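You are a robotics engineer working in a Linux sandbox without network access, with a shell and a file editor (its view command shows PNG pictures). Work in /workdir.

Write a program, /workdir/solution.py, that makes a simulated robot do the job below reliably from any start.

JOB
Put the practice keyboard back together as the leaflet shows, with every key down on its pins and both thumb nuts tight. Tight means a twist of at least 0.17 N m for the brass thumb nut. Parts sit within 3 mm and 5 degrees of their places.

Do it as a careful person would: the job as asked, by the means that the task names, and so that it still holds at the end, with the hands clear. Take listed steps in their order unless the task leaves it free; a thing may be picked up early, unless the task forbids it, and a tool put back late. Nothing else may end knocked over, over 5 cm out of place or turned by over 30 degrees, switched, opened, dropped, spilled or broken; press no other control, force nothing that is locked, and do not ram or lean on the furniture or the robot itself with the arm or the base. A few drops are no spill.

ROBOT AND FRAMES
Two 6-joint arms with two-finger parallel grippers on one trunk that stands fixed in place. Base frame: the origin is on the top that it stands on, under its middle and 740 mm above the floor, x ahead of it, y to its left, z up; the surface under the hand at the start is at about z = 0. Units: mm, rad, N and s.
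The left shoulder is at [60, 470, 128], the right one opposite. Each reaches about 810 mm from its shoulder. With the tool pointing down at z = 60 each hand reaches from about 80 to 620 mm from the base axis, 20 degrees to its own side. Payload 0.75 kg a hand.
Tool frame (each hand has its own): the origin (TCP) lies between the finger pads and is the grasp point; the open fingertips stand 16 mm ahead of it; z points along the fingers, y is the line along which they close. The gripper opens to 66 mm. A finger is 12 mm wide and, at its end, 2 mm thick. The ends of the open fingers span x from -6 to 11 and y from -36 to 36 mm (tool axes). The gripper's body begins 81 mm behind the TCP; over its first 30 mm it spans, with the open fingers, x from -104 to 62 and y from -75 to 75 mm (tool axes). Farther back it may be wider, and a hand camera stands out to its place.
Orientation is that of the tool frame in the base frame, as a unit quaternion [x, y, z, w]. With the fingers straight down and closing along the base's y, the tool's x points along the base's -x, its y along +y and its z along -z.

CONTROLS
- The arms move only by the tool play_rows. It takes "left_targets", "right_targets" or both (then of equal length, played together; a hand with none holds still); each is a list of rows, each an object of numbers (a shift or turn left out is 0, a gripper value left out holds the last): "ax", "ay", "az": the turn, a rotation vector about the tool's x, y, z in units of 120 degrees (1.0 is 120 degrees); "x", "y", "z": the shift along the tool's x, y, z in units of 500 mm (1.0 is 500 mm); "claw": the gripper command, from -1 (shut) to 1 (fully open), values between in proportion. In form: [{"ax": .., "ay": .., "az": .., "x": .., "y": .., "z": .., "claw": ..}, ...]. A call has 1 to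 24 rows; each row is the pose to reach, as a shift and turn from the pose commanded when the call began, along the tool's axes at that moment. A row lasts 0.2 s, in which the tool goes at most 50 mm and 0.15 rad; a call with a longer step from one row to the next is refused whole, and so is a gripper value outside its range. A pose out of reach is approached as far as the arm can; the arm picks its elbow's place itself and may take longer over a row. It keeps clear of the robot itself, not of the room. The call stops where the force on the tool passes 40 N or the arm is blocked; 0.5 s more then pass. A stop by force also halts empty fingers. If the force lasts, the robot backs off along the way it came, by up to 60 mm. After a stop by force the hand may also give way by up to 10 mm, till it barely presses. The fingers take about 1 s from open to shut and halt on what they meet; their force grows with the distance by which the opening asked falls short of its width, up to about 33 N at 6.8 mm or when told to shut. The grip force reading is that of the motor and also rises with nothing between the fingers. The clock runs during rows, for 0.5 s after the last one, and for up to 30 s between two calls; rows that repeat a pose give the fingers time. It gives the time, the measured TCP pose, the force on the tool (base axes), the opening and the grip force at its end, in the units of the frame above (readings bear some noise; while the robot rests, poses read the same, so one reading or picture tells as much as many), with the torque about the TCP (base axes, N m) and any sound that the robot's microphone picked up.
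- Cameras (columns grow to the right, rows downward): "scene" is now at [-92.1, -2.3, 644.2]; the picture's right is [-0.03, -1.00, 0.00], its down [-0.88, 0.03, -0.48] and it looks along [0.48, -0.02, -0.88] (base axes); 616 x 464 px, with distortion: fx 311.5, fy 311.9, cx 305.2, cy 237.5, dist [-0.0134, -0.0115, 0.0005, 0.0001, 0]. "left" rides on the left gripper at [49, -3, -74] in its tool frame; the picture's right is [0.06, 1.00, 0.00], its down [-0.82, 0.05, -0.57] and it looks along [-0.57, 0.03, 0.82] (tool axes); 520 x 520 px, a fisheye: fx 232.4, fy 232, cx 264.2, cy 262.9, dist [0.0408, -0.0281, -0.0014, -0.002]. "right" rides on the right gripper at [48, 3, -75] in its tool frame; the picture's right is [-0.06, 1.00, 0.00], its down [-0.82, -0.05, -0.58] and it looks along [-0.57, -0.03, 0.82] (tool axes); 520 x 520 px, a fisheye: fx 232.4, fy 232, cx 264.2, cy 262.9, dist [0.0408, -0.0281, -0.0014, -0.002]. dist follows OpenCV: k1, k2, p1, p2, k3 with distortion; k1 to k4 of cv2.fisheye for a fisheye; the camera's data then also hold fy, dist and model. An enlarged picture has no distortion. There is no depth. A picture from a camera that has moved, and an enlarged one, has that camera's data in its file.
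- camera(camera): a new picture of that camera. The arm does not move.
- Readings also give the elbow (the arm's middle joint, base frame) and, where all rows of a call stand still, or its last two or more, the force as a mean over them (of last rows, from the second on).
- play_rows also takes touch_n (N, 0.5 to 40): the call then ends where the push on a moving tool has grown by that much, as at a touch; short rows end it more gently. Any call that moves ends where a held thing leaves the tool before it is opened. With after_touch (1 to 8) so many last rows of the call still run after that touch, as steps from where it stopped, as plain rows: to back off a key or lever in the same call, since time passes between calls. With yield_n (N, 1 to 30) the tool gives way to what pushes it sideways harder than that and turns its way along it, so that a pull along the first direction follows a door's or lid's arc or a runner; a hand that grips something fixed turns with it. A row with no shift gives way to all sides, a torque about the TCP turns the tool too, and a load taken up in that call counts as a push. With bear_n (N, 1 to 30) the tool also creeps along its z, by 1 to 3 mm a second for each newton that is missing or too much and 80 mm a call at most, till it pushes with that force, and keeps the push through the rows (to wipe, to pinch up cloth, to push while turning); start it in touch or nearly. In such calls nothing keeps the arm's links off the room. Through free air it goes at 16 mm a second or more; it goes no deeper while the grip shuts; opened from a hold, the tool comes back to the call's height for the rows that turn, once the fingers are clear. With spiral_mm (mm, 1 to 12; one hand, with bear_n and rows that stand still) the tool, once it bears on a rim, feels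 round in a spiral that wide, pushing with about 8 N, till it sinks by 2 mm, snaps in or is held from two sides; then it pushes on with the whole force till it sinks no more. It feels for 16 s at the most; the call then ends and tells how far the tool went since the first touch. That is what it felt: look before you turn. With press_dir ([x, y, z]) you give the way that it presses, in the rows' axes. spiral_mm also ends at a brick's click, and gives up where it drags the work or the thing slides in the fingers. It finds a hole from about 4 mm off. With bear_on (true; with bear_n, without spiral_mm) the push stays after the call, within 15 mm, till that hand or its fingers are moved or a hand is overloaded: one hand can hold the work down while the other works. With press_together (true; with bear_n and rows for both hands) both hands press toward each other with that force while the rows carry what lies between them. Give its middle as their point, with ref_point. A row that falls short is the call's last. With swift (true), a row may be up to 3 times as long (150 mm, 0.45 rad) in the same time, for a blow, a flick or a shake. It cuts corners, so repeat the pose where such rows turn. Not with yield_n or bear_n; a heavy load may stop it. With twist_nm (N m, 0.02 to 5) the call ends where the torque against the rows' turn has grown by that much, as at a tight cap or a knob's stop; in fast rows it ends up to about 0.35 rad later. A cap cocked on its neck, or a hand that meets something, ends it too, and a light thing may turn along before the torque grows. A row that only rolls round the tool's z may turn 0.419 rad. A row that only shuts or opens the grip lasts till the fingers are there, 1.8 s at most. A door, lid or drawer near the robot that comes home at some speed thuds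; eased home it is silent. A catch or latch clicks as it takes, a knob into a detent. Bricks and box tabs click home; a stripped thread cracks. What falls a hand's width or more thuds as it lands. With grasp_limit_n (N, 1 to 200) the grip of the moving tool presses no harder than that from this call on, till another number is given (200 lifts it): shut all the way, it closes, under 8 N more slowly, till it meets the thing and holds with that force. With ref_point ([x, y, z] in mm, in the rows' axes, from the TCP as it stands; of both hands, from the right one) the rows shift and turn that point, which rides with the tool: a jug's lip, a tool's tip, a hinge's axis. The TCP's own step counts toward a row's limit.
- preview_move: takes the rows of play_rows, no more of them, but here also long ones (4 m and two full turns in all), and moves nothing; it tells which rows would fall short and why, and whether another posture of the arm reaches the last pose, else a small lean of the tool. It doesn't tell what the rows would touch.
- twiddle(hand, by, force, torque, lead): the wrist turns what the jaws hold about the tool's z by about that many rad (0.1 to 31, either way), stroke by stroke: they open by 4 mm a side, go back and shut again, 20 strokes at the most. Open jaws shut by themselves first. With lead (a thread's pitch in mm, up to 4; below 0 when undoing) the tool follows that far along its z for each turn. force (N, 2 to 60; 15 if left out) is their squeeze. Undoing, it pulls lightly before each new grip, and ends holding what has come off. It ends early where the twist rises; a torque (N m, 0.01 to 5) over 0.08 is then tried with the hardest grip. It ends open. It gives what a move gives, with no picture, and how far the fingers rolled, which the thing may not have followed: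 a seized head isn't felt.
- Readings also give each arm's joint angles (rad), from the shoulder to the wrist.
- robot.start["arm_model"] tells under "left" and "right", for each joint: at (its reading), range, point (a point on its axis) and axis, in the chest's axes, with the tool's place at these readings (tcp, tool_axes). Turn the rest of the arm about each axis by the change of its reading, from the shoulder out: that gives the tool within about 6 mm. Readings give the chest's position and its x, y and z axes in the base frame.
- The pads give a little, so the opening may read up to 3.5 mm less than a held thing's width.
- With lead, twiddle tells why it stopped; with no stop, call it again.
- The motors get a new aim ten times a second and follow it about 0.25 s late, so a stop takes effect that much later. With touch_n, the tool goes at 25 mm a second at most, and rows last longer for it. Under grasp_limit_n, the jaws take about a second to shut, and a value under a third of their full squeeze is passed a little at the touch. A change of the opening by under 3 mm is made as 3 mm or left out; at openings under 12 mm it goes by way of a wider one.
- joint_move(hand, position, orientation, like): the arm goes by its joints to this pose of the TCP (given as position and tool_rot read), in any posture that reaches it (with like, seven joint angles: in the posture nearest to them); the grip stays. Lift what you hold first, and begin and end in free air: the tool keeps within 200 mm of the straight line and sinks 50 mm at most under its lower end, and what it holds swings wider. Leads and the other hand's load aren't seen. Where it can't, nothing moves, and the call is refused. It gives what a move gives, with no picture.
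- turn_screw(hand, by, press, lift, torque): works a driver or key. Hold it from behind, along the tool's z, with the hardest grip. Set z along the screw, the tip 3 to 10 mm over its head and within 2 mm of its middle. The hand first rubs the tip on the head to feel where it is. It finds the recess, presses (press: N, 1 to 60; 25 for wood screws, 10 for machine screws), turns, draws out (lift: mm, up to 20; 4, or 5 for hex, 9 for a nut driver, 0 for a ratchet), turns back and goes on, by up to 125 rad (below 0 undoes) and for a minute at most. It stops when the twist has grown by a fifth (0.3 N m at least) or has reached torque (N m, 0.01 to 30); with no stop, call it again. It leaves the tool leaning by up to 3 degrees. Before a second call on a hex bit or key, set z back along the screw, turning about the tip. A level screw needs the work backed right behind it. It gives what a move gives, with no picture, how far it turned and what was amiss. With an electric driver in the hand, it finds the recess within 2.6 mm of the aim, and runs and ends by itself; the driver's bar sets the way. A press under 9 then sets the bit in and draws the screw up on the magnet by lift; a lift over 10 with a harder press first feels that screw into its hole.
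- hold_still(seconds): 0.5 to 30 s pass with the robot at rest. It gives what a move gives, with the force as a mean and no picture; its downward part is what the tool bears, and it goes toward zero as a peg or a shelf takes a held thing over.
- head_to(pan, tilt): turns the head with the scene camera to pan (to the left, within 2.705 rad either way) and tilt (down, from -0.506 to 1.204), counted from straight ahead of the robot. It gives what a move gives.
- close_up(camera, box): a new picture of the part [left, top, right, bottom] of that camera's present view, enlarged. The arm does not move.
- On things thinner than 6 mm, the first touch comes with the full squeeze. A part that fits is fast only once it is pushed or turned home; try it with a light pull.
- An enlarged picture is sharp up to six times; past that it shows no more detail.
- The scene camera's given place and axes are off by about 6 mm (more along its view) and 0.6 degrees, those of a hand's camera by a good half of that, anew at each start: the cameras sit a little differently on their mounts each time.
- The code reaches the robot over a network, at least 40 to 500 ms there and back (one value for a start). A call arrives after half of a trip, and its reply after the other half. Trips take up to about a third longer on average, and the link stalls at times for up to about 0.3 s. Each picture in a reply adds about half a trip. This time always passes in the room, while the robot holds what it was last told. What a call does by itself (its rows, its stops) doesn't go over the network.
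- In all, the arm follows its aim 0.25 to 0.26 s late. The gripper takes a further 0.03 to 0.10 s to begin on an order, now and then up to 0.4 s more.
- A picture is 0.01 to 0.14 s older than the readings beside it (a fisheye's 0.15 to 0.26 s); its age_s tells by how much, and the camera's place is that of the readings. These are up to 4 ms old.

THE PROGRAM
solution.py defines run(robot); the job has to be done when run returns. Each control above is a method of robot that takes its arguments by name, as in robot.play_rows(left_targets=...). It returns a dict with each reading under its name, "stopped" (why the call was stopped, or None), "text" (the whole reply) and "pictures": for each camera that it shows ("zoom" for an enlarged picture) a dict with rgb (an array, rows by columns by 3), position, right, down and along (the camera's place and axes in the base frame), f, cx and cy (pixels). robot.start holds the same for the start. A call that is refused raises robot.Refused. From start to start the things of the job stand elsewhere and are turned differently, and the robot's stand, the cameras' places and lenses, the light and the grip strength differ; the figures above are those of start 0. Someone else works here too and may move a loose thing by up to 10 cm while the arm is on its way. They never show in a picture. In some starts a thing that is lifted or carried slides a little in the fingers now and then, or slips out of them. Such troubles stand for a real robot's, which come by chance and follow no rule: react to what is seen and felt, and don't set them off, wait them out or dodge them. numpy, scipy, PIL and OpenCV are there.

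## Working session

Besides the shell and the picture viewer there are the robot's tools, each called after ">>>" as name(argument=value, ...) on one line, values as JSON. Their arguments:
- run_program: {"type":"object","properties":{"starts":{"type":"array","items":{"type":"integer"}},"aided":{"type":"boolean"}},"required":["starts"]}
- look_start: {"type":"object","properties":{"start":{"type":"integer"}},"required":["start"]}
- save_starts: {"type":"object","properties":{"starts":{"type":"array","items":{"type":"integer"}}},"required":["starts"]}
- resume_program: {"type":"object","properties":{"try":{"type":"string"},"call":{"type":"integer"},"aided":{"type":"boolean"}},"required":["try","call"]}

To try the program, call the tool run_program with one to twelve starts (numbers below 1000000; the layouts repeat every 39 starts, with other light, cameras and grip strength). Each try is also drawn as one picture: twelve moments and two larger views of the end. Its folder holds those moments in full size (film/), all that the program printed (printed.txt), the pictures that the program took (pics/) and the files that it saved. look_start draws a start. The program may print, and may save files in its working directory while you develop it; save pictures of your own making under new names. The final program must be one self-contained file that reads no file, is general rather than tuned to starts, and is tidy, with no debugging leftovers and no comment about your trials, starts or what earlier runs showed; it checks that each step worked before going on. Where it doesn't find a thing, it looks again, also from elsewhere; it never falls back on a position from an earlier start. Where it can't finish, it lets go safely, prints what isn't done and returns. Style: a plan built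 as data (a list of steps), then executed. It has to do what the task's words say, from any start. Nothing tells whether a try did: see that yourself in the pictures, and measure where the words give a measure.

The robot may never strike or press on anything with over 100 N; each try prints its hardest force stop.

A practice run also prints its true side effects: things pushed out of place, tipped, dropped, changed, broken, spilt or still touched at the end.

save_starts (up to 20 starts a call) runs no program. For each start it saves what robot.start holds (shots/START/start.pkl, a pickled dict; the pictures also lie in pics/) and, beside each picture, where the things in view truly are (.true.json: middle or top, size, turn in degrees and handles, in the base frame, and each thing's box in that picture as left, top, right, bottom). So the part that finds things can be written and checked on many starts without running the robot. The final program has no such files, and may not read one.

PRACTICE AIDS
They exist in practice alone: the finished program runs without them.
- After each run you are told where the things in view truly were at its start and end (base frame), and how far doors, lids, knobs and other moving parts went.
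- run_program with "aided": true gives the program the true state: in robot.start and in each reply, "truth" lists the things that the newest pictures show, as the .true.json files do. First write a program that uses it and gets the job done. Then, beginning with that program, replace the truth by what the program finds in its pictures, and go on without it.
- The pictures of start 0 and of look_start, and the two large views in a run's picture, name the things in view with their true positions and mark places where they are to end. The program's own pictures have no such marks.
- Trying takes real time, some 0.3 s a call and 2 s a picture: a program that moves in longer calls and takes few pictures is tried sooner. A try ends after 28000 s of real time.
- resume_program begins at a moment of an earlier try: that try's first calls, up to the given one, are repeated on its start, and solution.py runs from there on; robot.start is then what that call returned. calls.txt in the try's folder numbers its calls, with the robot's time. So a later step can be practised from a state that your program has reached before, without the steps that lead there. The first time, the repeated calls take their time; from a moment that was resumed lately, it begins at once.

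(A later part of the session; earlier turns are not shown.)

View /workdir/runs/029_start74/film.png

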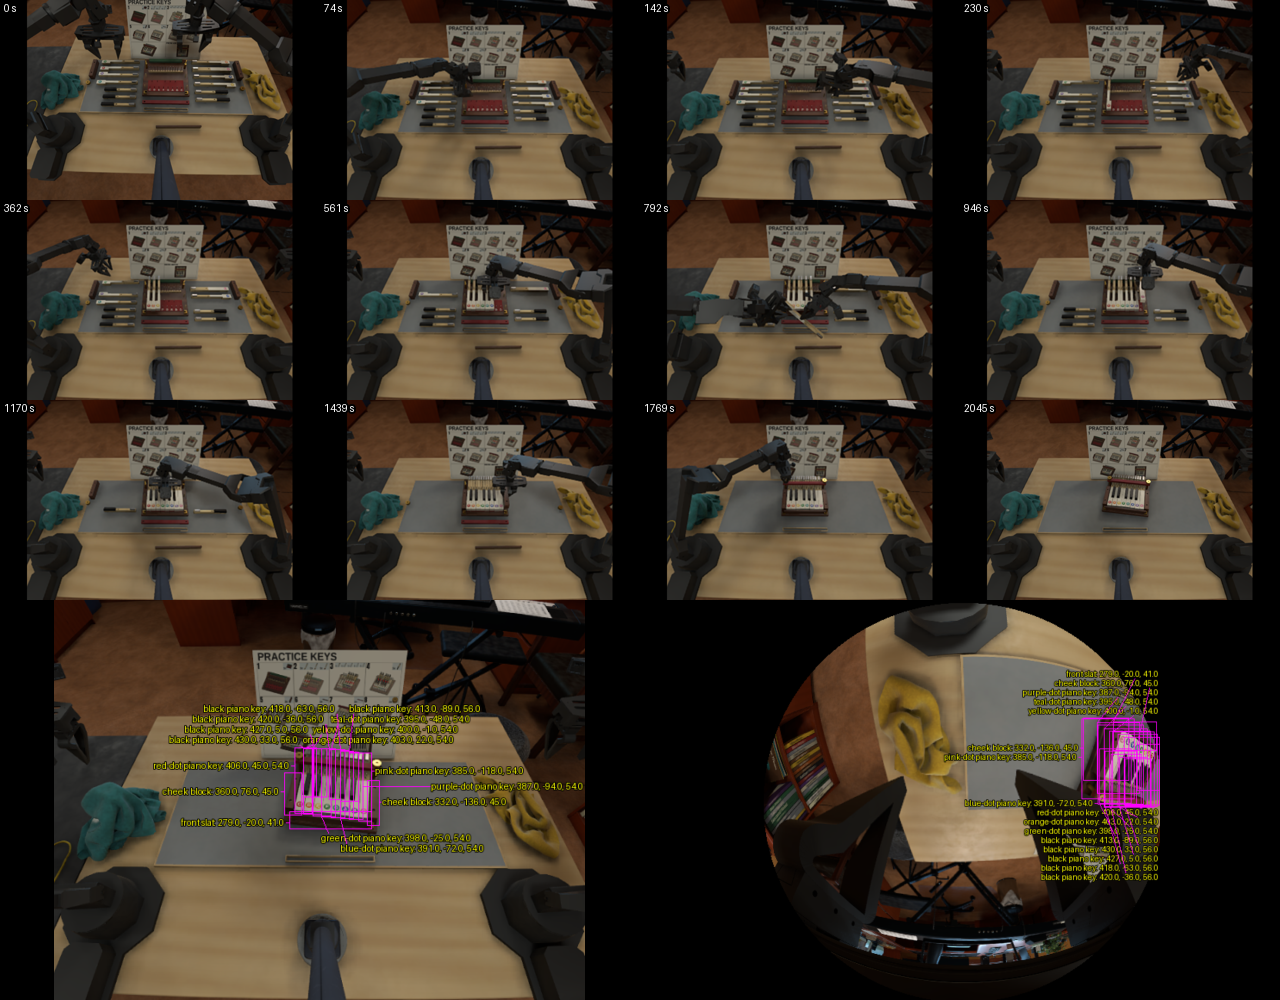

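```bash
cd /workdir; wc -l src/*; cat build.sh; cat tr lg; ls runs | tail -8
```

```text
   161 src/a_geom.py
   181 src/b_shape.py
   127 src/c_parts.py
    48 src/cg_grip.py
   171 src/d_fit.py
    79 src/e_kin.py
   196 src/f_find.py
   166 src/g_arm.py
   215 src/h_bench.py
   177 src/i_route.py
   254 src/j_skills.py
   148 src/jk_seat.py
   113 src/jl_nut.py
    53 src/k_plan.py
  2089 total
#!/bin/bash
# build.sh final | build.sh [extra dev file | python statement]
cd /workdir
if [ "$1" = final ]; then cat src/*.py | grep -v '# dbg$' | sed 's/  # fin$//' > solution.py
else (cat src/*.py | grep -v '# fin$'; cat dev/debug.py; for a in "$@"; do if [ -f "$a" ]; then cat "$a"; else echo "$a"; fi; done) > solution.py; fi
python -c "import ast;ast.parse(open('solution.py').read())" && wc -l solution.py
#!/bin/bash
# tr run from to : compact log between two times, without recover's sights
awk -v a=$2 -v b=$3 '$1+0>=a && $1+0<=b' /workdir/runs/$1/log.txt | cut -c1-${W:-150} | grep -v "${4:-glide\|  frame }" | sed 's/^ *//;s/  */ /g' | awk '/^[0-9]+ \[k[0-9]+\]/{if(!skip)printf " %s",$2;next}{t=($2=="sight"&&last=="sight")?t+1:0;last=$2;skip=(t>2&&$(NF-7)+0>0.5); if(!skip)printf "\n%s",$0}'; echo
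#!/bin/bash
# lg run [grep -v pattern]: compact log
cut -c1-${W:-170} /workdir/runs/$1/log.txt | grep -v "${2:-glide\|travel\|  frame \|grip }" | sed 's/^ *//;s/  */ /g' | awk '/^[0-9]+ \[k[0-9]+\]/{printf " %s",$2;next}{printf "\n%s",$0}'; echo
028_start0
028_start1
028_start17
028_start35
029_start39
029_start40
029_start56
029_start74
```

```bash
cd /workdir; cat src/a_geom.py src/c_parts.py src/cg_grip.py
```

```text
"""Reassembles the practice keyboard in the order of its leaflet.

Every part and the key frame are known as small solid models.  Their poses are
measured by fitting the models' edges to the pictures of the head and hand
cameras; the soft arms are steered by those measurements.
"""
from collections import namedtuple
from functools import cache, partial
from itertools import product
from operator import itemgetter

import cv2
import numpy as np
from scipy.linalg import eigvalsh
from scipy.optimize import least_squares, linprog
from scipy.spatial.transform import Rotation

# ---------------------------------------------------------------- geometry

X, Y, Z = np.eye(3)
first = itemgetter(0)


def turn(axis, degrees=None):
    """Rotation matrix about an axis by degrees, or of a rotation vector in rad."""
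    vector = np.asarray(axis, float)
    if degrees is not None:
        vector = unit(vector) * np.radians(degrees)
    return cv2.Rodrigues(vector.reshape(3, 1).copy())[0]


def turn_vector(R):
    return Rotation.from_matrix(R).as_rotvec()


def unit(v):
    v = np.asarray(v, float)
    return v / np.maximum(np.linalg.norm(v, axis=-1, keepdims=True), 1e-12)


def pose(p=(0, 0, 0), R=None):
    T = np.eye(4)
    T[:3, 3] = p
    if R is not None:
        T[:3, :3] = R
    return T


def inv(T):
    return pose(-T[:3, :3].T @ T[:3, 3], T[:3, :3].T)


def apply(T, points):
    return np.asarray(points, float) @ T[:3, :3].T + T[:3, 3]


def shifted(T, by):
    return pose(T[:3, 3] + by, T[:3, :3])


def nudged(T, step, pivot):
    """T after a shift step[:3] and a turn step[3:] about the pivot."""
    R = turn(step[3:])
    return pose(R @ (T[:3, 3] - pivot) + pivot + step[:3], R @ T[:3, :3])


def step_between(A, B, pivot=None):
    """The step with which nudged() takes A to B."""
    pivot = A[:3, 3] if pivot is None else pivot
    D = B @ inv(A)
    return np.r_[apply(D, pivot) - pivot, turn_vector(D[:3, :3])]


def apart(A, B):
    """Distance in mm and angle in degrees between two poses."""
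    step = step_between(A, B)
    return np.linalg.norm(step[:3]), np.degrees(np.linalg.norm(step[3:]))


def blend(A, B, share):
    return nudged(A, step_between(A, B) * share, A[:3, 3])


def heading(v):
    return np.degrees(np.arctan2(v[1], v[0]))


def spread(mm, degrees):
    """Standard deviations of a pose: three shifts and three turns."""
    return np.r_[np.broadcast_to(mm, 3), np.radians(np.broadcast_to(degrees, 3))]


class View:
    """One picture with its lens, the pose of its camera and the grippers as they stood when it was taken."""

    def __init__(self, picture):
        axes = np.array([picture['right'], picture['down'], picture['along']], float).T
        u, _, vt = np.linalg.svd(axes)
        self.T, self.grippers = pose(picture['position'], u @ vt), []
        self.f = np.array([picture['f'], picture.get('fy', picture['f'])], float)
        self.c = np.array([picture['cx'], picture['cy']], float)
        self.model = picture.get('model')
        self.k = picture.get('dist')
        self.rgb = np.asarray(picture['rgb'])
        self.size = np.array(self.rgb.shape[1::-1])
        self.log = np.log(cv2.GaussianBlur(self.rgb.astype(np.float32), (0, 0), 0.7) + 14)

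    def _bend(self, r):
        k, r2 = self.k, r * r
        if self.model == 'fisheye':
            return 1 + r2 * (k[0] + r2 * (k[1] + r2 * (k[2] + r2 * k[3])))
        return 1 + r2 * (k[0] + r2 * k[1])

    def _skew(self, p):
        r2 = np.sum(p * p, -1, keepdims=True)
        t = np.array([self.k[3], self.k[2]])
        return 2 * p * (p @ t)[..., None] + r2 * t

    def project(self, points):
        q = (np.asarray(points, float) - self.T[:3, 3]) @ self.T[:3, :3]
        if self.model == 'fisheye':
            r = np.hypot(q[..., 0], q[..., 1])
            angle = np.minimum(np.arctan2(r, q[..., 2]), 1.5)
            p = q[..., :2] * (angle * self._bend(angle) / np.maximum(r, 1e-9))[..., None]
        else:
            p = np.clip(q[..., :2] / np.maximum(q[..., 2:], 1e-3), -20, 20)
            if self.model:
                r = np.minimum(np.linalg.norm(p, axis=-1), 1.6)
                p = p * self._bend(r)[..., None] + self._skew(p)
        return p * self.f + self.c

    def rays(self, pixels):
        bent = (np.asarray(pixels, float) - self.c) / self.f
        p = bent
        if self.model:
            for _ in range(6):
                r = np.minimum(np.linalg.norm(p, axis=-1), 1.5)
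                p = (bent if self.model == 'fisheye' else bent - self._skew(p)) / self._bend(r)[..., None]
        if self.model == 'fisheye':
            angle = np.linalg.norm(p, axis=-1, keepdims=True)
            d = np.concatenate([unit(p) * np.sin(angle), np.cos(angle)], -1)
        else:
            d = unit(np.concatenate([p, np.ones_like(p[..., :1])], -1))
        return d @ self.T[:3, :3].T

    def on_level(self, pixels, z):
        d = self.rays(pixels)
        return self.T[:3, 3] + d * ((z - self.T[2, 3]) / np.minimum(d[..., 2:], -1e-3))

    def shows(self, pixels, margin=2):
        inside = np.all((pixels > margin) & (pixels < self.size - 1 - margin), -1)
        if self.model == 'fisheye':
            inside &= np.linalg.norm(pixels - self.c, axis=-1) < self.size[0] / 2 - 6 - margin
        return inside

    def colours(self, pixels):
        """Log colours at pixels of shape (n, m, 2)."""
        grid = np.asarray(pixels, np.float32)
        return cv2.remap(self.log, grid[..., 0], grid[..., 1], cv2.INTER_LINEAR, borderMode=cv2.BORDER_REPLICATE)


# --------------------------------------------------------------- the parts
# The frame's origin lies on the table under the middle of the balance pin row; its x runs from the
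# key fronts to the key tails and its y toward the low notes.  A key's origin is the lower end of its
# balance hole, any other part's the middle of its underside; x runs along each part.

PITCH = 23.5
TAILS = ([PITCH + PITCH * 3 / 5 * (4.5 - i) for i in range(5)]
         + [PITCH - PITCH * 4 / 7 * (i + 0.5) for i in range(7)] + [-3.5 * PITCH])
WHITE_NOTES, BLACK_NOTES = (0, 2, 4, 5, 7, 9, 11, 12), (1, 3, 6, 8, 10)
DOTS = ('red', 'orange', 'yellow', 'leaf', 'teal', 'blue', 'purple', 'pink')
MAT_TOP, BASE_TOP, KEY_SEAT, KEY_HEIGHT, PIN_TOP = 8.0, 27.3, 39.8, 20.0, 77.5
SIDE_Y, CHEEK_X, DOWEL_TOP, SLAT_X, SLOT_TOP = 106.8, -67.0, 56.0, -135.8, 43.5
STUD_X, POST_TOP, STUD_TOP, RAIL_HEIGHT = 29.7, 64.5, 89.0, 11.8
NUT_HEIGHT, NUT_HEAD, NUT_WIDTH, THREAD = 14.9, np.array([0, 0, 9.3]), 23.0, 6.0


def frame_shape():
    solids = [box((-145.4, 96.3), (-121.5, 121.5), (13.3, BASE_TOP), 'walnut', sharp=0.4),
              box((-135, 86), (-111, 111), (0, 13.3), 'pit', sharp=0),
              box((-124, -53.5), (-94.1, 94.1), (BASE_TOP, 31), 'felt'),
              box((-3.9, 6.1), (-94, 94), (BASE_TOP, KEY_SEAT - 0.4), 'wood'),
              box((70.1, 90.1), (-94, 94), (BASE_TOP, 39.3), 'green')]
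    solids += [rod(0, y, 1.6, (KEY_SEAT, PIN_TOP - 1.5), 'steel', sharp=0.4) for y in TAILS]
    solids += [rod(-104, (3.5 - i) * PITCH, 1.6, (31, 45), 'steel', sharp=0.2) for i in range(8)]
    solids += [rod(-66, TAILS[note], 1.6, (31, 45), 'steel', sharp=0.2) for note in BLACK_NOTES]
    for s in (1, -1):
        wall, end = sorted((97.4 * s, 111.5 * s)), sorted((106 * s, 111.5 * s))
        solids += [rod(STUD_X, s * SIDE_Y, 5.65, (BASE_TOP, POST_TOP), 'brass'),
                   rod(STUD_X, s * SIDE_Y, 2.75, (POST_TOP, STUD_TOP), 'brass'),
                   rod(CHEEK_X - 36, s * SIDE_Y, 3, (BASE_TOP, DOWEL_TOP - 2), 'dowel'),
                   rod(CHEEK_X + 36, s * SIDE_Y, 3, (BASE_TOP, DOWEL_TOP - 2), 'dowel'),
                   box((SLAT_X - 7.4, SLAT_X - 4.5), wall, (BASE_TOP, SLOT_TOP), 'brass', sharp=0.6),
                   box((SLAT_X + 4.5, SLAT_X + 7.4), wall, (BASE_TOP, SLOT_TOP), 'brass', sharp=0.6),
                   box((SLAT_X - 4.5, SLAT_X + 4.5), end, (BASE_TOP, SLOT_TOP), 'brass', sharp=0.6)]
    return Shape(solids)


def key_tail(half, start):
    return [box((start, 92), (-half, half), (0, KEY_HEIGHT), 'wood'),
            box((-3.05, 3.05), (-2.22, 2.22), (KEY_HEIGHT, KEY_HEIGHT + 0.02), 'hole', sharp=2),
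            box((-3.05, 3.05), (-2.22, 2.22), (-0.02, 0), 'hole', sharp=2),
            box((62.3, 89.7), (-4.85, 4.85), (KEY_HEIGHT, 26.6), 'lead', sharp=0.25)]


def white_key_shape(index):
    note = WHITE_NOTES[index]
    head = (3.5 - index) * PITCH - TAILS[note]
    half = ((PITCH if note == 12 else PITCH * 3 / 5 if note < 5 else PITCH * 4 / 7) - 1) / 2
    return Shape(key_tail(half, -10.1) + [
        box((-80, -10.1), (-half, half), (0, KEY_HEIGHT), 'ivory', 'wood'),
        box((-128, -80), (head - 11.25, head + 11.25), (0, KEY_HEIGHT), 'ivory', 'wood'),
        rod(-110.1, head, 8.35, (KEY_HEIGHT, KEY_HEIGHT + 0.05), DOTS[index], sharp=2)])


def black_key_shape():
    return Shape(key_tail(6.2, -12) + [
        box((-78, -12), (-6.2, 6.2), (0, 10.8), 'wood'),
        box((-78, -12), (-6.2, 6.2), (10.8, KEY_HEIGHT), 'ebony'),
        box((-78, -12), (-6.2, 6.2), (KEY_HEIGHT, 31.2), 'ebony', sharp=0.6, taper=((-71.3, -12.7), (-5.1, 5.1)))])


def bored(solids, holes, radius):
    """Solids with dark through holes at these x."""
    top = solids[0].corners[..., 2].max()
    return Shape(solids + [rod(x, 0, radius, z, 'pit', sharp=2) for x in holes for z in ((top, top + 0.02), (-0.02, 0))])


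FRAME = frame_shape()
WHITE_KEYS = [white_key_shape(i) for i in range(8)]
BLACK_KEY = black_key_shape()
CHEEK = bored([box((-59, 59), (-11, 11), (0, 34), 'walnut')], (-36, 36), 3.45)
SLAT = Shape([box((-105, 105), (-4, 4), (0, 26), 'walnut')])
RAIL = bored([box((-118.2, 118.2), (-9, 9), (0, RAIL_HEIGHT), 'crimson')], (-SIDE_Y, SIDE_Y), 3.4)
MAT = Shape([box((-172, 172), (-429.5, 429.5), (0, MAT_TOP), 'mat', 'wood')])
TRAY = Shape([box((x, x + 2), (-111, 111), (MAT_TOP, 13), 'wood', sharp=0) for x in (-161, -146)])
LEAFLET = Shape([box((0, 170), (-211, 211), (0, 268), 'paper', sharp=0, taper=((149, 160), (-211, 211)))])
NUT = bored([rod(0, 0, 11.73, (3.8, NUT_HEIGHT), 'brass'), rod(0, 0, 7.1, (0, 3.8), 'brass')], (0,), 2.95)


class Kind:
    """One sort of part: its model, where and how deep the fingers may take it, and the turns that leave it alike."""

    def __init__(self, name, shape, stations=(), depths=(), alike=(), spacing=6, turn_step=4):
        self.name, self.shape, self.stations, self.depths, self.turn_step = name, shape, stations, depths, turn_step
        self.round = shape.round[0]
        self.alike = [pose(shape.middle, R) @ pose(-shape.middle) for R in (np.eye(3), *alike)]
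        self.patches, self.skin = shape.patches(spacing), shape.skin(spacing)
        names, counts = np.unique(self.patches[2], return_counts=True)
        self.paints = names[counts > 0.08 * counts.sum()]


HALF_TURNS = [turn(axis, 180) for axis in (Z, X, Y)]
NUT_TURNS = [turn(Z, a) for a in range(30, 360, 30)]
KEY_FRAME = Kind('key frame', FRAME, spacing=12, turn_step=6)
KEYS = [Kind(f'white key {name}', shape, (-40, -28, -62, 25, 45), (12, 7))
        for name, shape in zip(('C', 'D', 'E', 'F', 'G', 'A', 'B', 'top C'), WHITE_KEYS)]
BLACK = Kind('black key', BLACK_KEY, (-40, -28, -62, 25, 45), (8.5,))
CHEEKS = Kind('cheek', CHEEK, (0, -18, 18, -36, 36), (12, 8), HALF_TURNS, turn_step=6)
FRONT_SLAT = Kind('front slat', SLAT, (0, -25, 25, -50, 50), (12, 6), HALF_TURNS, turn_step=3)
RED_RAIL = Kind('red rail', RAIL, (0, -25, 25, -50, 50), (8,), HALF_TURNS, turn_step=3)
NUTS = Kind('thumb nut', NUT, alike=NUT_TURNS, spacing=2.5, turn_step=15)

# Where a part belongs in the frame; the points of its underside that meet its pins, dowels, slots or studs, and how
# high above its place they do so; how far off it may then be, in mm, and how hard it may be pushed, in N.  A nut's
# place is where its thread begins.
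Place = namedtuple('Place', 'name kind pose guides entry play press')


def key_place(kind, note, name=None):
    guides = np.outer((0, -66 if note in BLACK_NOTES else -104), X)
    return Place(name or kind.name, kind, pose((0, TAILS[note], KEY_SEAT)), guides, PIN_TOP - KEY_SEAT, 0.9, 1.5)


WHITE_PLACES = [key_place(kind, note) for kind, note in zip(KEYS, WHITE_NOTES)]
BLACK_PLACES = [key_place(BLACK, note, f'black key {name} sharp') for note, name in zip(BLACK_NOTES, 'CDFGA')]
SIDES = (('left', SIDE_Y), ('right', -SIDE_Y))
CHEEK_PLACES = [Place(f'{side} cheek', CHEEKS, pose((CHEEK_X, y, BASE_TOP)), np.outer((-36, 36), X), DOWEL_TOP - BASE_TOP, 0.6, 4)
                for side, y in SIDES]
SLAT_PLACE = Place('front slat', FRONT_SLAT, pose((SLAT_X, 0, BASE_TOP), turn(Z, 90)), np.outer((-102, 102), X),
                   SLOT_TOP - BASE_TOP, 0.7, 3)
RAIL_PLACE = Place('red rail', RED_RAIL, pose((STUD_X, 0, POST_TOP), turn(Z, 90)), np.outer((-SIDE_Y, SIDE_Y), X),
                   STUD_TOP - POST_TOP, 0.8, 3)
NUT_PLACES = [Place(f'{side} thumb nut', NUTS, pose((STUD_X, y, POST_TOP + RAIL_HEIGHT + THREAD)), np.zeros((1, 3)),
                    STUD_TOP - POST_TOP - RAIL_HEIGHT - THREAD, 0.5, 3) for side, y in SIDES]
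PLACES = WHITE_PLACES + BLACK_PLACES + CHEEK_PLACES + [SLAT_PLACE, RAIL_PLACE] + NUT_PLACES


# -------------------------------------------------------------- the gripper
# In the tool frame.  A finger's origin lies on the tool's axis when the fingers are shut.

TIP = np.array([2.5, 0.0, 16.0])
OPEN = 66.0


def finger_shape(s):
    tip, mid, root = (((x0, x1), (s * y0, s * y1)) for x0, x1, y0, y1 in
                      ((-3, 8, 0.5, 2.6), (-22, 17.7, 5, 24), (-31, 28, 6, 31)))
    return Shape([box(*mid, (-34, 16), 'robot', taper=tip),
                  box(*root, (-52, -34), 'robot', sharp=0, taper=mid),
                  box(*root, (-84, -52), 'robot', sharp=0)])


FINGERS = {s: finger_shape(s) for s in (1, -1)}
PALM = Shape([box((-32, 32), (-76, 76), (-112, -81), 'robot', sharp=0),
              box((-106, -30), (-26, 26), (-142, -88), 'robot', sharp=0),
              box((-32, 32), (-32, 32), (-215, -112), 'robot', sharp=0)])
LENS = Shape([box((30, 64), (-13, 13), (-102, -74), 'robot', sharp=0)])
FINGER_SKIN = {s: np.vstack([shape.skin(12), shape.skin(3)[shape.skin(3)[:, 2] > -6]]) for s, shape in FINGERS.items()}
PALM_SKIN = np.vstack([PALM.skin(20), LENS.skin(13)])
STAND = Shape([rod(0, 0, 53, (0, 30), 'robot', sharp=0),
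               box((-36, 36), (-36, 36), (30, 400), 'robot', sharp=0, taper=((-110, -40), (-30, 30))),
               rod(60, 470, 108, (0, 25), 'robot', sharp=0), rod(60, -470, 108, (0, 25), 'robot', sharp=0),
               rod(60, 470, 72, (25, 170), 'robot', sharp=0), rod(60, -470, 72, (25, 170), 'robot', sharp=0)])


def gripper(T, gap):
    """The bodies of a gripper at the pose T."""
    return [(FINGERS[s], T @ pose(s * gap / 2 * Y)) for s in (1, -1)] + [(PALM, T), (LENS, T)]


def gripper_skin(gap):
    return np.vstack([FINGER_SKIN[s] + s * gap / 2 * Y for s in (1, -1)] + [PALM_SKIN])


def clearance(points, bodies, far=25.0):
    """Least distance, up to far, from these points to the bodies and the table."""
    low, high = points.min(0) - far, points.max(0) + far
    least = min(far, points[:, 2].min())
    for shape, T in bodies:
        corners = apply(T, shape.corners)
        if np.all(corners.min(0) < high) and np.all(corners.max(0) > low):
            least = min(least, shape.distance(apply(inv(T), points), far).min())
    return least
```

```bash
cd /workdir; cat src/g_arm.py src/h_bench.py
```

```text
# ----------------------------------------------------------------- the arms

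ERROR_SPREAD = np.r_[[0.04] * 6, 8, 8, spread(3.5, 0.4)]
# For each joint: how far it trails its command and how much that scatters, in rad, and its stiffness in N mm per rad.
FRICTION = np.array([5.8, 12.5, 8.8, 2.2, 2.5, 5.0]) / 1000
SCATTER = np.array([1.5, 2.2, 4.0, 2.0, 4.0, 2.8]) / 1000
STIFFNESS = np.array([150, 150, 90, 30, 30, 10]) * 1000.0


class Trouble(Exception):
    """Something went otherwise than planned; the step may be tried again."""


class Arm:
    """One arm: its readings, their calibrated errors, and moves that allow for the friction in its joints.

    q are the joint angles as read and aim those last commanded.  lag holds, for each joint, its offset from its
    command and its friction, as learned from the last moves.  Poses are true ones, in the bench's world.
    """

    def __init__(self, robot, side):
        self.robot, self.side, self.chain = robot, side, Chain(robot.start, side)
        self._read(robot.start)
        self.mount = inv(self.chain.pose(self.q)) @ View(robot.start['pictures'][side]).T
        self.errors, self.sightings = np.zeros(len(ERROR_SPREAD)), []
        self.lag = np.c_[np.zeros(6), FRICTION]
        self.lag_doubt = np.array([np.diag([0.004, 0.2 * f]) ** 2 for f in FRICTION])
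        self.aim = self._command(self.q)

    def _read(self, reply):
        self.q, self.gap = self.chain.angles(reply), reply[self.side + '_finger_gap']
        self.reply = reply

    def _sag(self, q):
        """How far the joints hang below their command."""
        points = self.chain.forward(q)[1]
        return np.array([0, np.hypot(*(points[3] - points[1])[:2]) / 24000, np.hypot(*(points[3] - points[2])[:2]) / 30000, 0, 0, 0])

    def pose(self, q=None, errors=None):
        errors = self.errors if errors is None else errors
        return shifted(self.chain.pose((self.q if q is None else q) + errors[:6]), np.r_[errors[6:8], 0])

    def eye(self, q=None, errors=None):
        """The pose of the hand's camera."""
        errors = self.errors if errors is None else errors
        return self.pose(q, errors) @ nudged(self.mount, errors[8:], self.mount[:3, 3])

    def solve(self, T):
        """The readings at which the tool has this pose, or None beyond reach."""
        q = self.chain.solve(shifted(T, -np.r_[self.errors[6:8], 0]))
        return None if q is None else (q - self.errors[:6] + np.pi) % (2 * np.pi) - np.pi

    def room(self, T):
        return self.chain.room(self.solve(T))

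    def learn(self, eye, pivot):
        """Improves the errors of the joints, the base and the camera's mount with the camera's true pose just now."""
        self.sightings.append((self.q, eye, pivot))

        def misses(x):
            steps = [step_between(self.eye(q, x * ERROR_SPREAD), T, point) for q, T, point in self.sightings]
            return np.r_[(steps / spread(0.3, 0.12)).ravel(), x]

        result = least_squares(misses, self.errors / ERROR_SPREAD, loss='soft_l1', f_scale=2.0)
        self.errors = result.x * ERROR_SPREAD
        log('learn', self.side, 'rms %.2f' % np.sqrt(np.mean(result.fun ** 2)), self.errors[:6] * 1000, self.errors[6:11], np.degrees(self.errors[11:]))  # dbg

    def _run(self, rows, **options):
        """Plays rows and tells why they were stopped, if they were; the robot then holds the pose that it reads."""
        self._read(self.robot.play_rows(**{self.side + '_targets': rows}, **options))
        if self.reply['stopped']:
            log('STOP', self.side, self.reply['stopped'], [l for l in self.reply['text'].split('\n') if not l.startswith(('left', 'right', 'chest', 'head'))], self.reply[self.side + '_ft_force'], self.gap)  # dbg
            self.aim, self.lag[:, 0] = self.q - 0.2 * self._sag(self.q), 0
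            self.lag_doubt += np.diag([0.005, 0]) ** 2
        return self.reply['stopped']

    def _command(self, q):
        return q - self._sag(q) - self.lag[:, 0]

    def play(self, aims):
        """Plays these joint commands, with as many rows between them as their distance needs."""
        path = [self.aim]
        for aim in aims:
            start, count = path[-1], 0
            while True:
                count += 1
                steps = np.linspace(start, aim, count + 1)
                poses = [self.chain.pose(q) for q in steps]
                if all(np.all(np.array(apart(a, b)) < (40, 8)) for a, b in zip(poses, poses[1:])):
                    break
                count += count // 3
            path += list(steps[1:])
        for done in range(1, len(path), 24):
            origin, rows = inv(self.chain.pose(self.aim)), []
            for aim in path[done:done + 24]:
                D = origin @ self.chain.pose(aim)
                values = np.r_[D[:3, 3] / 500, turn_vector(D[:3, :3]) / np.radians(120)]
                rows.append(dict(zip(('x', 'y', 'z', 'ax', 'ay', 'az'), values.tolist())))
            if why := self._run(rows):
                raise Trouble(f'the {self.side} arm was stopped: {why}')
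            self.aim = aim

    def follow(self, path):
        """Goes roughly through these joint angles."""
        self.play([self._command(q) for q in (*path, path[-1])])
        self.lag_doubt += np.diag([0.003, 0.0005]) ** 2

    def reach(self, T):
        q = self.solve(T)
        if self.chain.room(q) < 0:
            raise Trouble(f'a pose is out of the reach of the {self.side} arm')
        return q

    def glide(self, T, press=None):
        """Goes to T in a straight line; each joint that has to move first takes up its friction.

        Where the tool may be in touch, press is the force in N with which it is to bear down.
        """
        start = self.pose()
        shares = np.linspace(0, 1, int(apart(start, T)[0] / 6) + 3)
        path = [self.q] + [self.reach(blend(start, T, share)) for share in (*shares[1:], 1)]
        way = np.sign(path[-1] - self.q) * (np.abs(path[-1] - self.q) > SCATTER / 2)
        lead = way * self.lag[:, 1] - (press or 0) * self.chain.jacobian(self.q)[1][2] / STIFFNESS
        self.play([self._command(q) + lead for q in path])
        if press is None:
            self._note_lag(way, np.clip(self.q - path[-1], -3 * SCATTER, 3 * SCATTER))
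        log('  glide', self.side, press, step_between(T, self.pose()) * [1, 1, 1, 57.3, 57.3, 57.3], ((self.q - path[-1]) * 1000).round(), 'F', self.reply[self.side + '_ft_force'])  # dbg

    def _note_lag(self, way, miss):
        """A Kalman update of each joint's offset and friction, from how far it missed its goal when going this way."""
        effect = np.c_[np.abs(way), -way]
        shared = np.einsum('jab,jb->ja', self.lag_doubt, effect)
        gain = shared / (np.sum(shared * effect, 1) + SCATTER ** 2)[:, None]
        self.lag += gain * miss[:, None]
        self.lag_doubt += np.diag([0.0005, 0.0001]) ** 2 - gain[:, :, None] * shared[:, None, :]

    def bear_down(self, force):
        """Stays where it is, and bears down with this force in N."""
        self.play([self._command(self.q) - force * self.chain.jacobian(self.q)[1][2] / STIFFNESS])

    @property
    def rolled(self):
        """How far the tool is told to turn about its z, the way that tightens a nut."""
        return -self.chain.sign * self.aim[5]

    @property
    def twist(self):
        return self.reply[self.side + '_wrist_torque'][2]

    def roll(self, by, step, **options):
        """Turns the tool about its z in rows of up to this step; tells whether it was stopped on the way."""
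        count = int(abs(by) / step) + 1
        for done in range(0, count, 24):
            angles = by / count * np.arange(1, min(24, count - done) + 1)
            if self._run([{'az': angle / np.radians(120)} for angle in angles.tolist()], **options):
                return True
            self.aim = self.aim - self.chain.sign * angles[-1] * np.eye(6)[5]
        return False

    def grip(self, gap):
        """Opens the fingers to this gap, or shuts them with all their force."""
        claw = float(np.clip(2 * gap / OPEN - 1, -1, 1))
        self._run([{'claw': claw}] * 3)
        log('  grip', self.side, round(gap, 1), self.gap, self.reply[self.side + '_grasp_force'], self.reply['stopped'])  # dbg


# ---------------------------------------------------------------- the bench

TRAVEL_HEIGHT = 120.0
MAT_AT, LEAFLET_AT = pose((-65, 0, 0)), pose((128, 0, 0))


class Part:
    """A part and what is known of it: it lies somewhere, is in a hand, or sits in the frame.

    at is its pose in the world, in its holder's tool frame or, once it has a place, in the key frame.
    """

    def __init__(self, bench, kind):
        self.bench, self.kind = bench, kind
        self.at = self.holder = self.place = None
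        self.width, self.losses, self.last_seen = 0.0, 0, None

    def _base(self):
        return self.holder.pose() if self.holder else self.bench.frame if self.place else np.eye(4)

    @property
    def T(self):
        return self._base() @ self.at

    @property
    def body(self):
        return self.kind.shape, self.T

    @property
    def middle(self):
        return apply(self.T, self.kind.shape.middle)

    def put(self, T, holder=None, place=None):
        self.holder, self.place = holder, place
        self.at = None if T is None else inv(self._base()) @ T

    def move(self, motion):
        self.put(motion @ self.T, self.holder, self.place)

    def lose(self):
        self.last_seen, self.losses = self.middle, self.losses + 1
        self.put(None)


class Bench:
    """The robot's picture of the table, with the ways to look at it and to move about over it."""

    def __init__(self, robot):
        self.robot = robot
        self.arms = [Arm(robot, side) for side in ('left', 'right')]
        self.parts = [Part(self, place.kind) for place in PLACES]
        self.frame, self.head, self.scene_error = None, None, np.eye(4)
        self.fixtures = [(STAND, np.eye(4))]

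    def other(self, arm):
        return self.arms[arm is self.arms[0]]

    def held_by(self, arm):
        return next((part for part in self.parts if part.holder is arm), None)

    def seated(self, place):
        return next((part for part in self.parts if part.place is place), None)

    def missing(self, kind=None):
        return [part for part in self.parts if part.at is None and kind in (None, part.kind)]

    def keyboard(self, without=None):
        """The frame and the parts that sit in it."""
        if self.frame is None:
            return []
        return [(FRAME, self.frame)] + [part.body for part in self.parts if part.place and part is not without]

    def surroundings(self, without=None):
        return self.fixtures + [part.body for part in self.parts if part.at is not None and not part.place and part is not without]

    def world(self, without=None):
        return self.keyboard(without) + self.surroundings(without)

    def grippers(self, *arms):
        return [body for arm in arms or self.arms for body in gripper(arm.pose(), arm.gap)]

    # ---- pictures

    def look(self, arm):
        view = View(self.robot.camera(camera=arm.side)['pictures'][arm.side])
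        view.T, view.grippers = arm.eye(), self.grippers()
        return view

    def peer(self, point, height=150.0):
        """An empty hand's view from straight above a point."""
        arm = self.arms[int(point[1] < 0)]
        self.park(self.other(arm))
        self.travel(arm, pose((*point[:2], height), turn(Z, heading(arm.chain.shoulder - point)) @ turn(Y, 35) @ DOWN))
        arm.grip(OPEN)
        return self.look(arm)

    def overview(self):
        """The work area as the head camera sees it, enlarged, with the hands out of the way."""
        for arm in self.arms:
            self.park(arm)
        self.robot.head_to(pan=0, tilt=0.98)
        self.head = whole = View(self.robot.camera(camera='scene')['pictures']['scene'])
        outline = whole.project([(x, y, 0) for x in WORK_AREA[0] for y in (*WORK_AREA[1], 0)])
        low, high = np.maximum(outline.min(0), 0), np.minimum(outline.max(0), whole.size)
        size = (high - low) / [3, 2]
        boxes = [np.r_[np.maximum(low + size * cell - 8, 0), np.minimum(low + size * np.add(cell, 1) + 8, whole.size)]
                 for cell in np.ndindex(3, 2)]
        view = mosaic([self.robot.close_up(camera='scene', box=box.tolist())['pictures']['zoom'] for box in boxes])
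        view.T, view.grippers = self.scene_error @ view.T, self.grippers()
        return view

    def _register(self, view, doubt, without):
        """The motion that lays the keyboard on a picture of it, or None if it isn't made out there."""
        pivot, keyboard = apply(self.frame, FRAME.middle), self.keyboard(without)
        rest = self.surroundings() + ([without.body] if without and without.place else [])
        rough = best_fit([view], keyboard, rest, doubt, pivot, 0.5, 4)
        if rough.score < 0.3:
            log('register failed %.2f' % rough.score)  # dbg
            keep('frame', view, self.world())  # dbg
            return None
        frame, *seated = ((shape, rough.motion @ T) for shape, T in keyboard)
        fine = fit([view], [frame], seated + rest, spread(0.7, 0.3), pivot, searches=0, reaches=(3, 2, 2))
        log('  frame %.2f %.2f' % (rough.score, fine.score), fine.count, step_between(np.eye(4), fine.motion @ rough.motion, pivot) * [1, 1, 1, 57.3, 57.3, 57.3])  # dbg
        return fine.motion @ rough.motion

    def sight_frame(self, view, without=None):
        """Measures the frame's pose anew from a picture."""
        motion = self._register(view, spread(1.5, 0.4), without)
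        if motion is None:
            raise Trouble('the frame is not where it was')
        self.frame = motion @ self.frame

    def find_frame(self, view):
        """Finds the frame again, in ever wider rings round where it was."""
        pivot, rest = apply(self.frame, FRAME.middle), self.surroundings()
        for count in range(60):
            start = pose(16 * np.sqrt(count) * turn(Z, 137.5 * count)[0])
            result = fit([view], [(shape, start @ T) for shape, T in self.keyboard()], rest, spread((8, 8, 1), (0.2, 0.2, 3)),
                         apply(start, pivot), searches=3, limit=400)
            if result.score > 0.4:
                self.frame = result.motion @ start @ self.frame
                return self.sight_frame(view)
        raise Trouble('the frame was not found again')

    def glance(self, without=None):
        """A list with the head camera's enlarged view of the keyboard, set right by the frame; empty if that fails."""
        outline = self.head.project(apply(self.frame, np.vstack([FRAME.corners, FRAME.corners + 25 * Z])))
        box = np.r_[np.maximum(outline.min(0) - 3, 0), np.minimum(outline.max(0) + 3, self.head.size)]
        view = View(self.robot.close_up(camera='scene', box=box.tolist())['pictures']['zoom'])
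        view.T, view.grippers = self.scene_error @ view.T, self.grippers()
        motion = self._register(view, spread(1.5, 0.4), without)
        if motion is None:
            return []
        view.T = inv(motion) @ view.T
        return [view]

    def sight(self, views, part, doubt, tries=3):
        """Measures a part's pose anew from pictures; gives the share of its edges that were found."""
        result = best_fit(views, [part.body], self.world(part), doubt, part.middle, 0.55, tries)
        log('  sight', part.kind.name, '%.2f' % result.score, result.count, step_between(np.eye(4), result.motion, part.middle) * [1, 1, 1, 57.3, 57.3, 57.3])  # dbg
        if result.score > 0.33:
            part.move(result.motion)
        for view in views:  # dbg
            keep('sight', view, [part.body] + self.world(part))  # dbg
        return result.score

    # ---- moving about

    def skin(self, arm):
        """Points all over a hand and what it holds, in its tool frame."""
        part = self.held_by(arm)
        return np.vstack([gripper_skin(arm.gap)] + ([apply(part.at, part.kind.skin)] if part else []))

    def _raised(self, arm, q, height):
        """Joint angles like q, with the hand and its load at least this high, drawn in as far as that needs."""
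        T = arm.pose(q)
        T = shifted(T, max(0, height - apply(T, self.skin(arm))[:, 2].min()) * Z)
        inward = unit((arm.chain.shoulder - T[:3, 3]) * [1, 1, 0])
        for drawn in range(0, 200, 10):
            raised = arm.solve(shifted(T, drawn * inward))
            if raised is not None and raised[2] > min(q[2], arm.chain.crook + 0.35):
                raised[[3, 5]] += 2 * np.pi * np.rint((q - raised)[[3, 5]] / (2 * np.pi))
                return np.clip(raised, *(arm.chain.range + [0.05, -0.05]).T)
        return q

    def _margin(self, arm, path, skin, bodies):
        """The least clearance along a path, beyond what is wanted there; less is wanted close to its ends."""
        poses = [arm.pose(q) for a, b in zip(path, path[1:]) for q in np.linspace(a, b, int(np.abs(b - a).max() / 0.07) + 4)]
        found = np.array([clearance(apply(T, skin), bodies) for T in poses])
        ends = [found[end] - 2 + 0.15 * np.array([np.sum(apart(T, poses[end])) for T in poses]) for end in (0, -1)]
        return np.min(found - np.minimum(np.minimum(*ends), 18))

    def travel(self, arm, T):
        """Takes a hand to about this pose by a way that keeps it and its load clear of everything."""
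        goal = arm.reach(T)
        skin, bodies = self.skin(arm), self.world(self.held_by(arm)) + self.grippers(self.other(arm))
        paths = [[]] if np.all(np.array(apart(arm.pose(), T)) < (90, 40)) and np.abs(goal - arm.q).max() < 1 else []
        aside = arm.solve(pose((260, 330 * arm.chain.sign, 260), DOWN))
        for height in TRAVEL_HEIGHT + np.array([0, 50, 110]):
            out, back = self._raised(arm, arm.q, height), self._raised(arm, goal, height)
            paths += [[out, back], [out, np.r_[aside[:5], out[5]], np.r_[aside[:5], back[5]], back]]
        best = -np.inf, None
        for via in paths:
            best = max(best, (self._margin(arm, [arm.q, *via, goal], skin, bodies), via), key=first)
            if best[0] >= 0:
                break
        log('  travel', arm.side, T[:3, 3].round(), 'via', len(best[1]), 'margin %.1f' % best[0], 'q', goal)  # dbg
        arm.follow([*best[1], goal])

    def park(self, arm):
        T = pose((280, 470 * arm.chain.sign, 280), DOWN)
        if apart(arm.pose(), T)[0] > 40:
            self.travel(arm, T)
```

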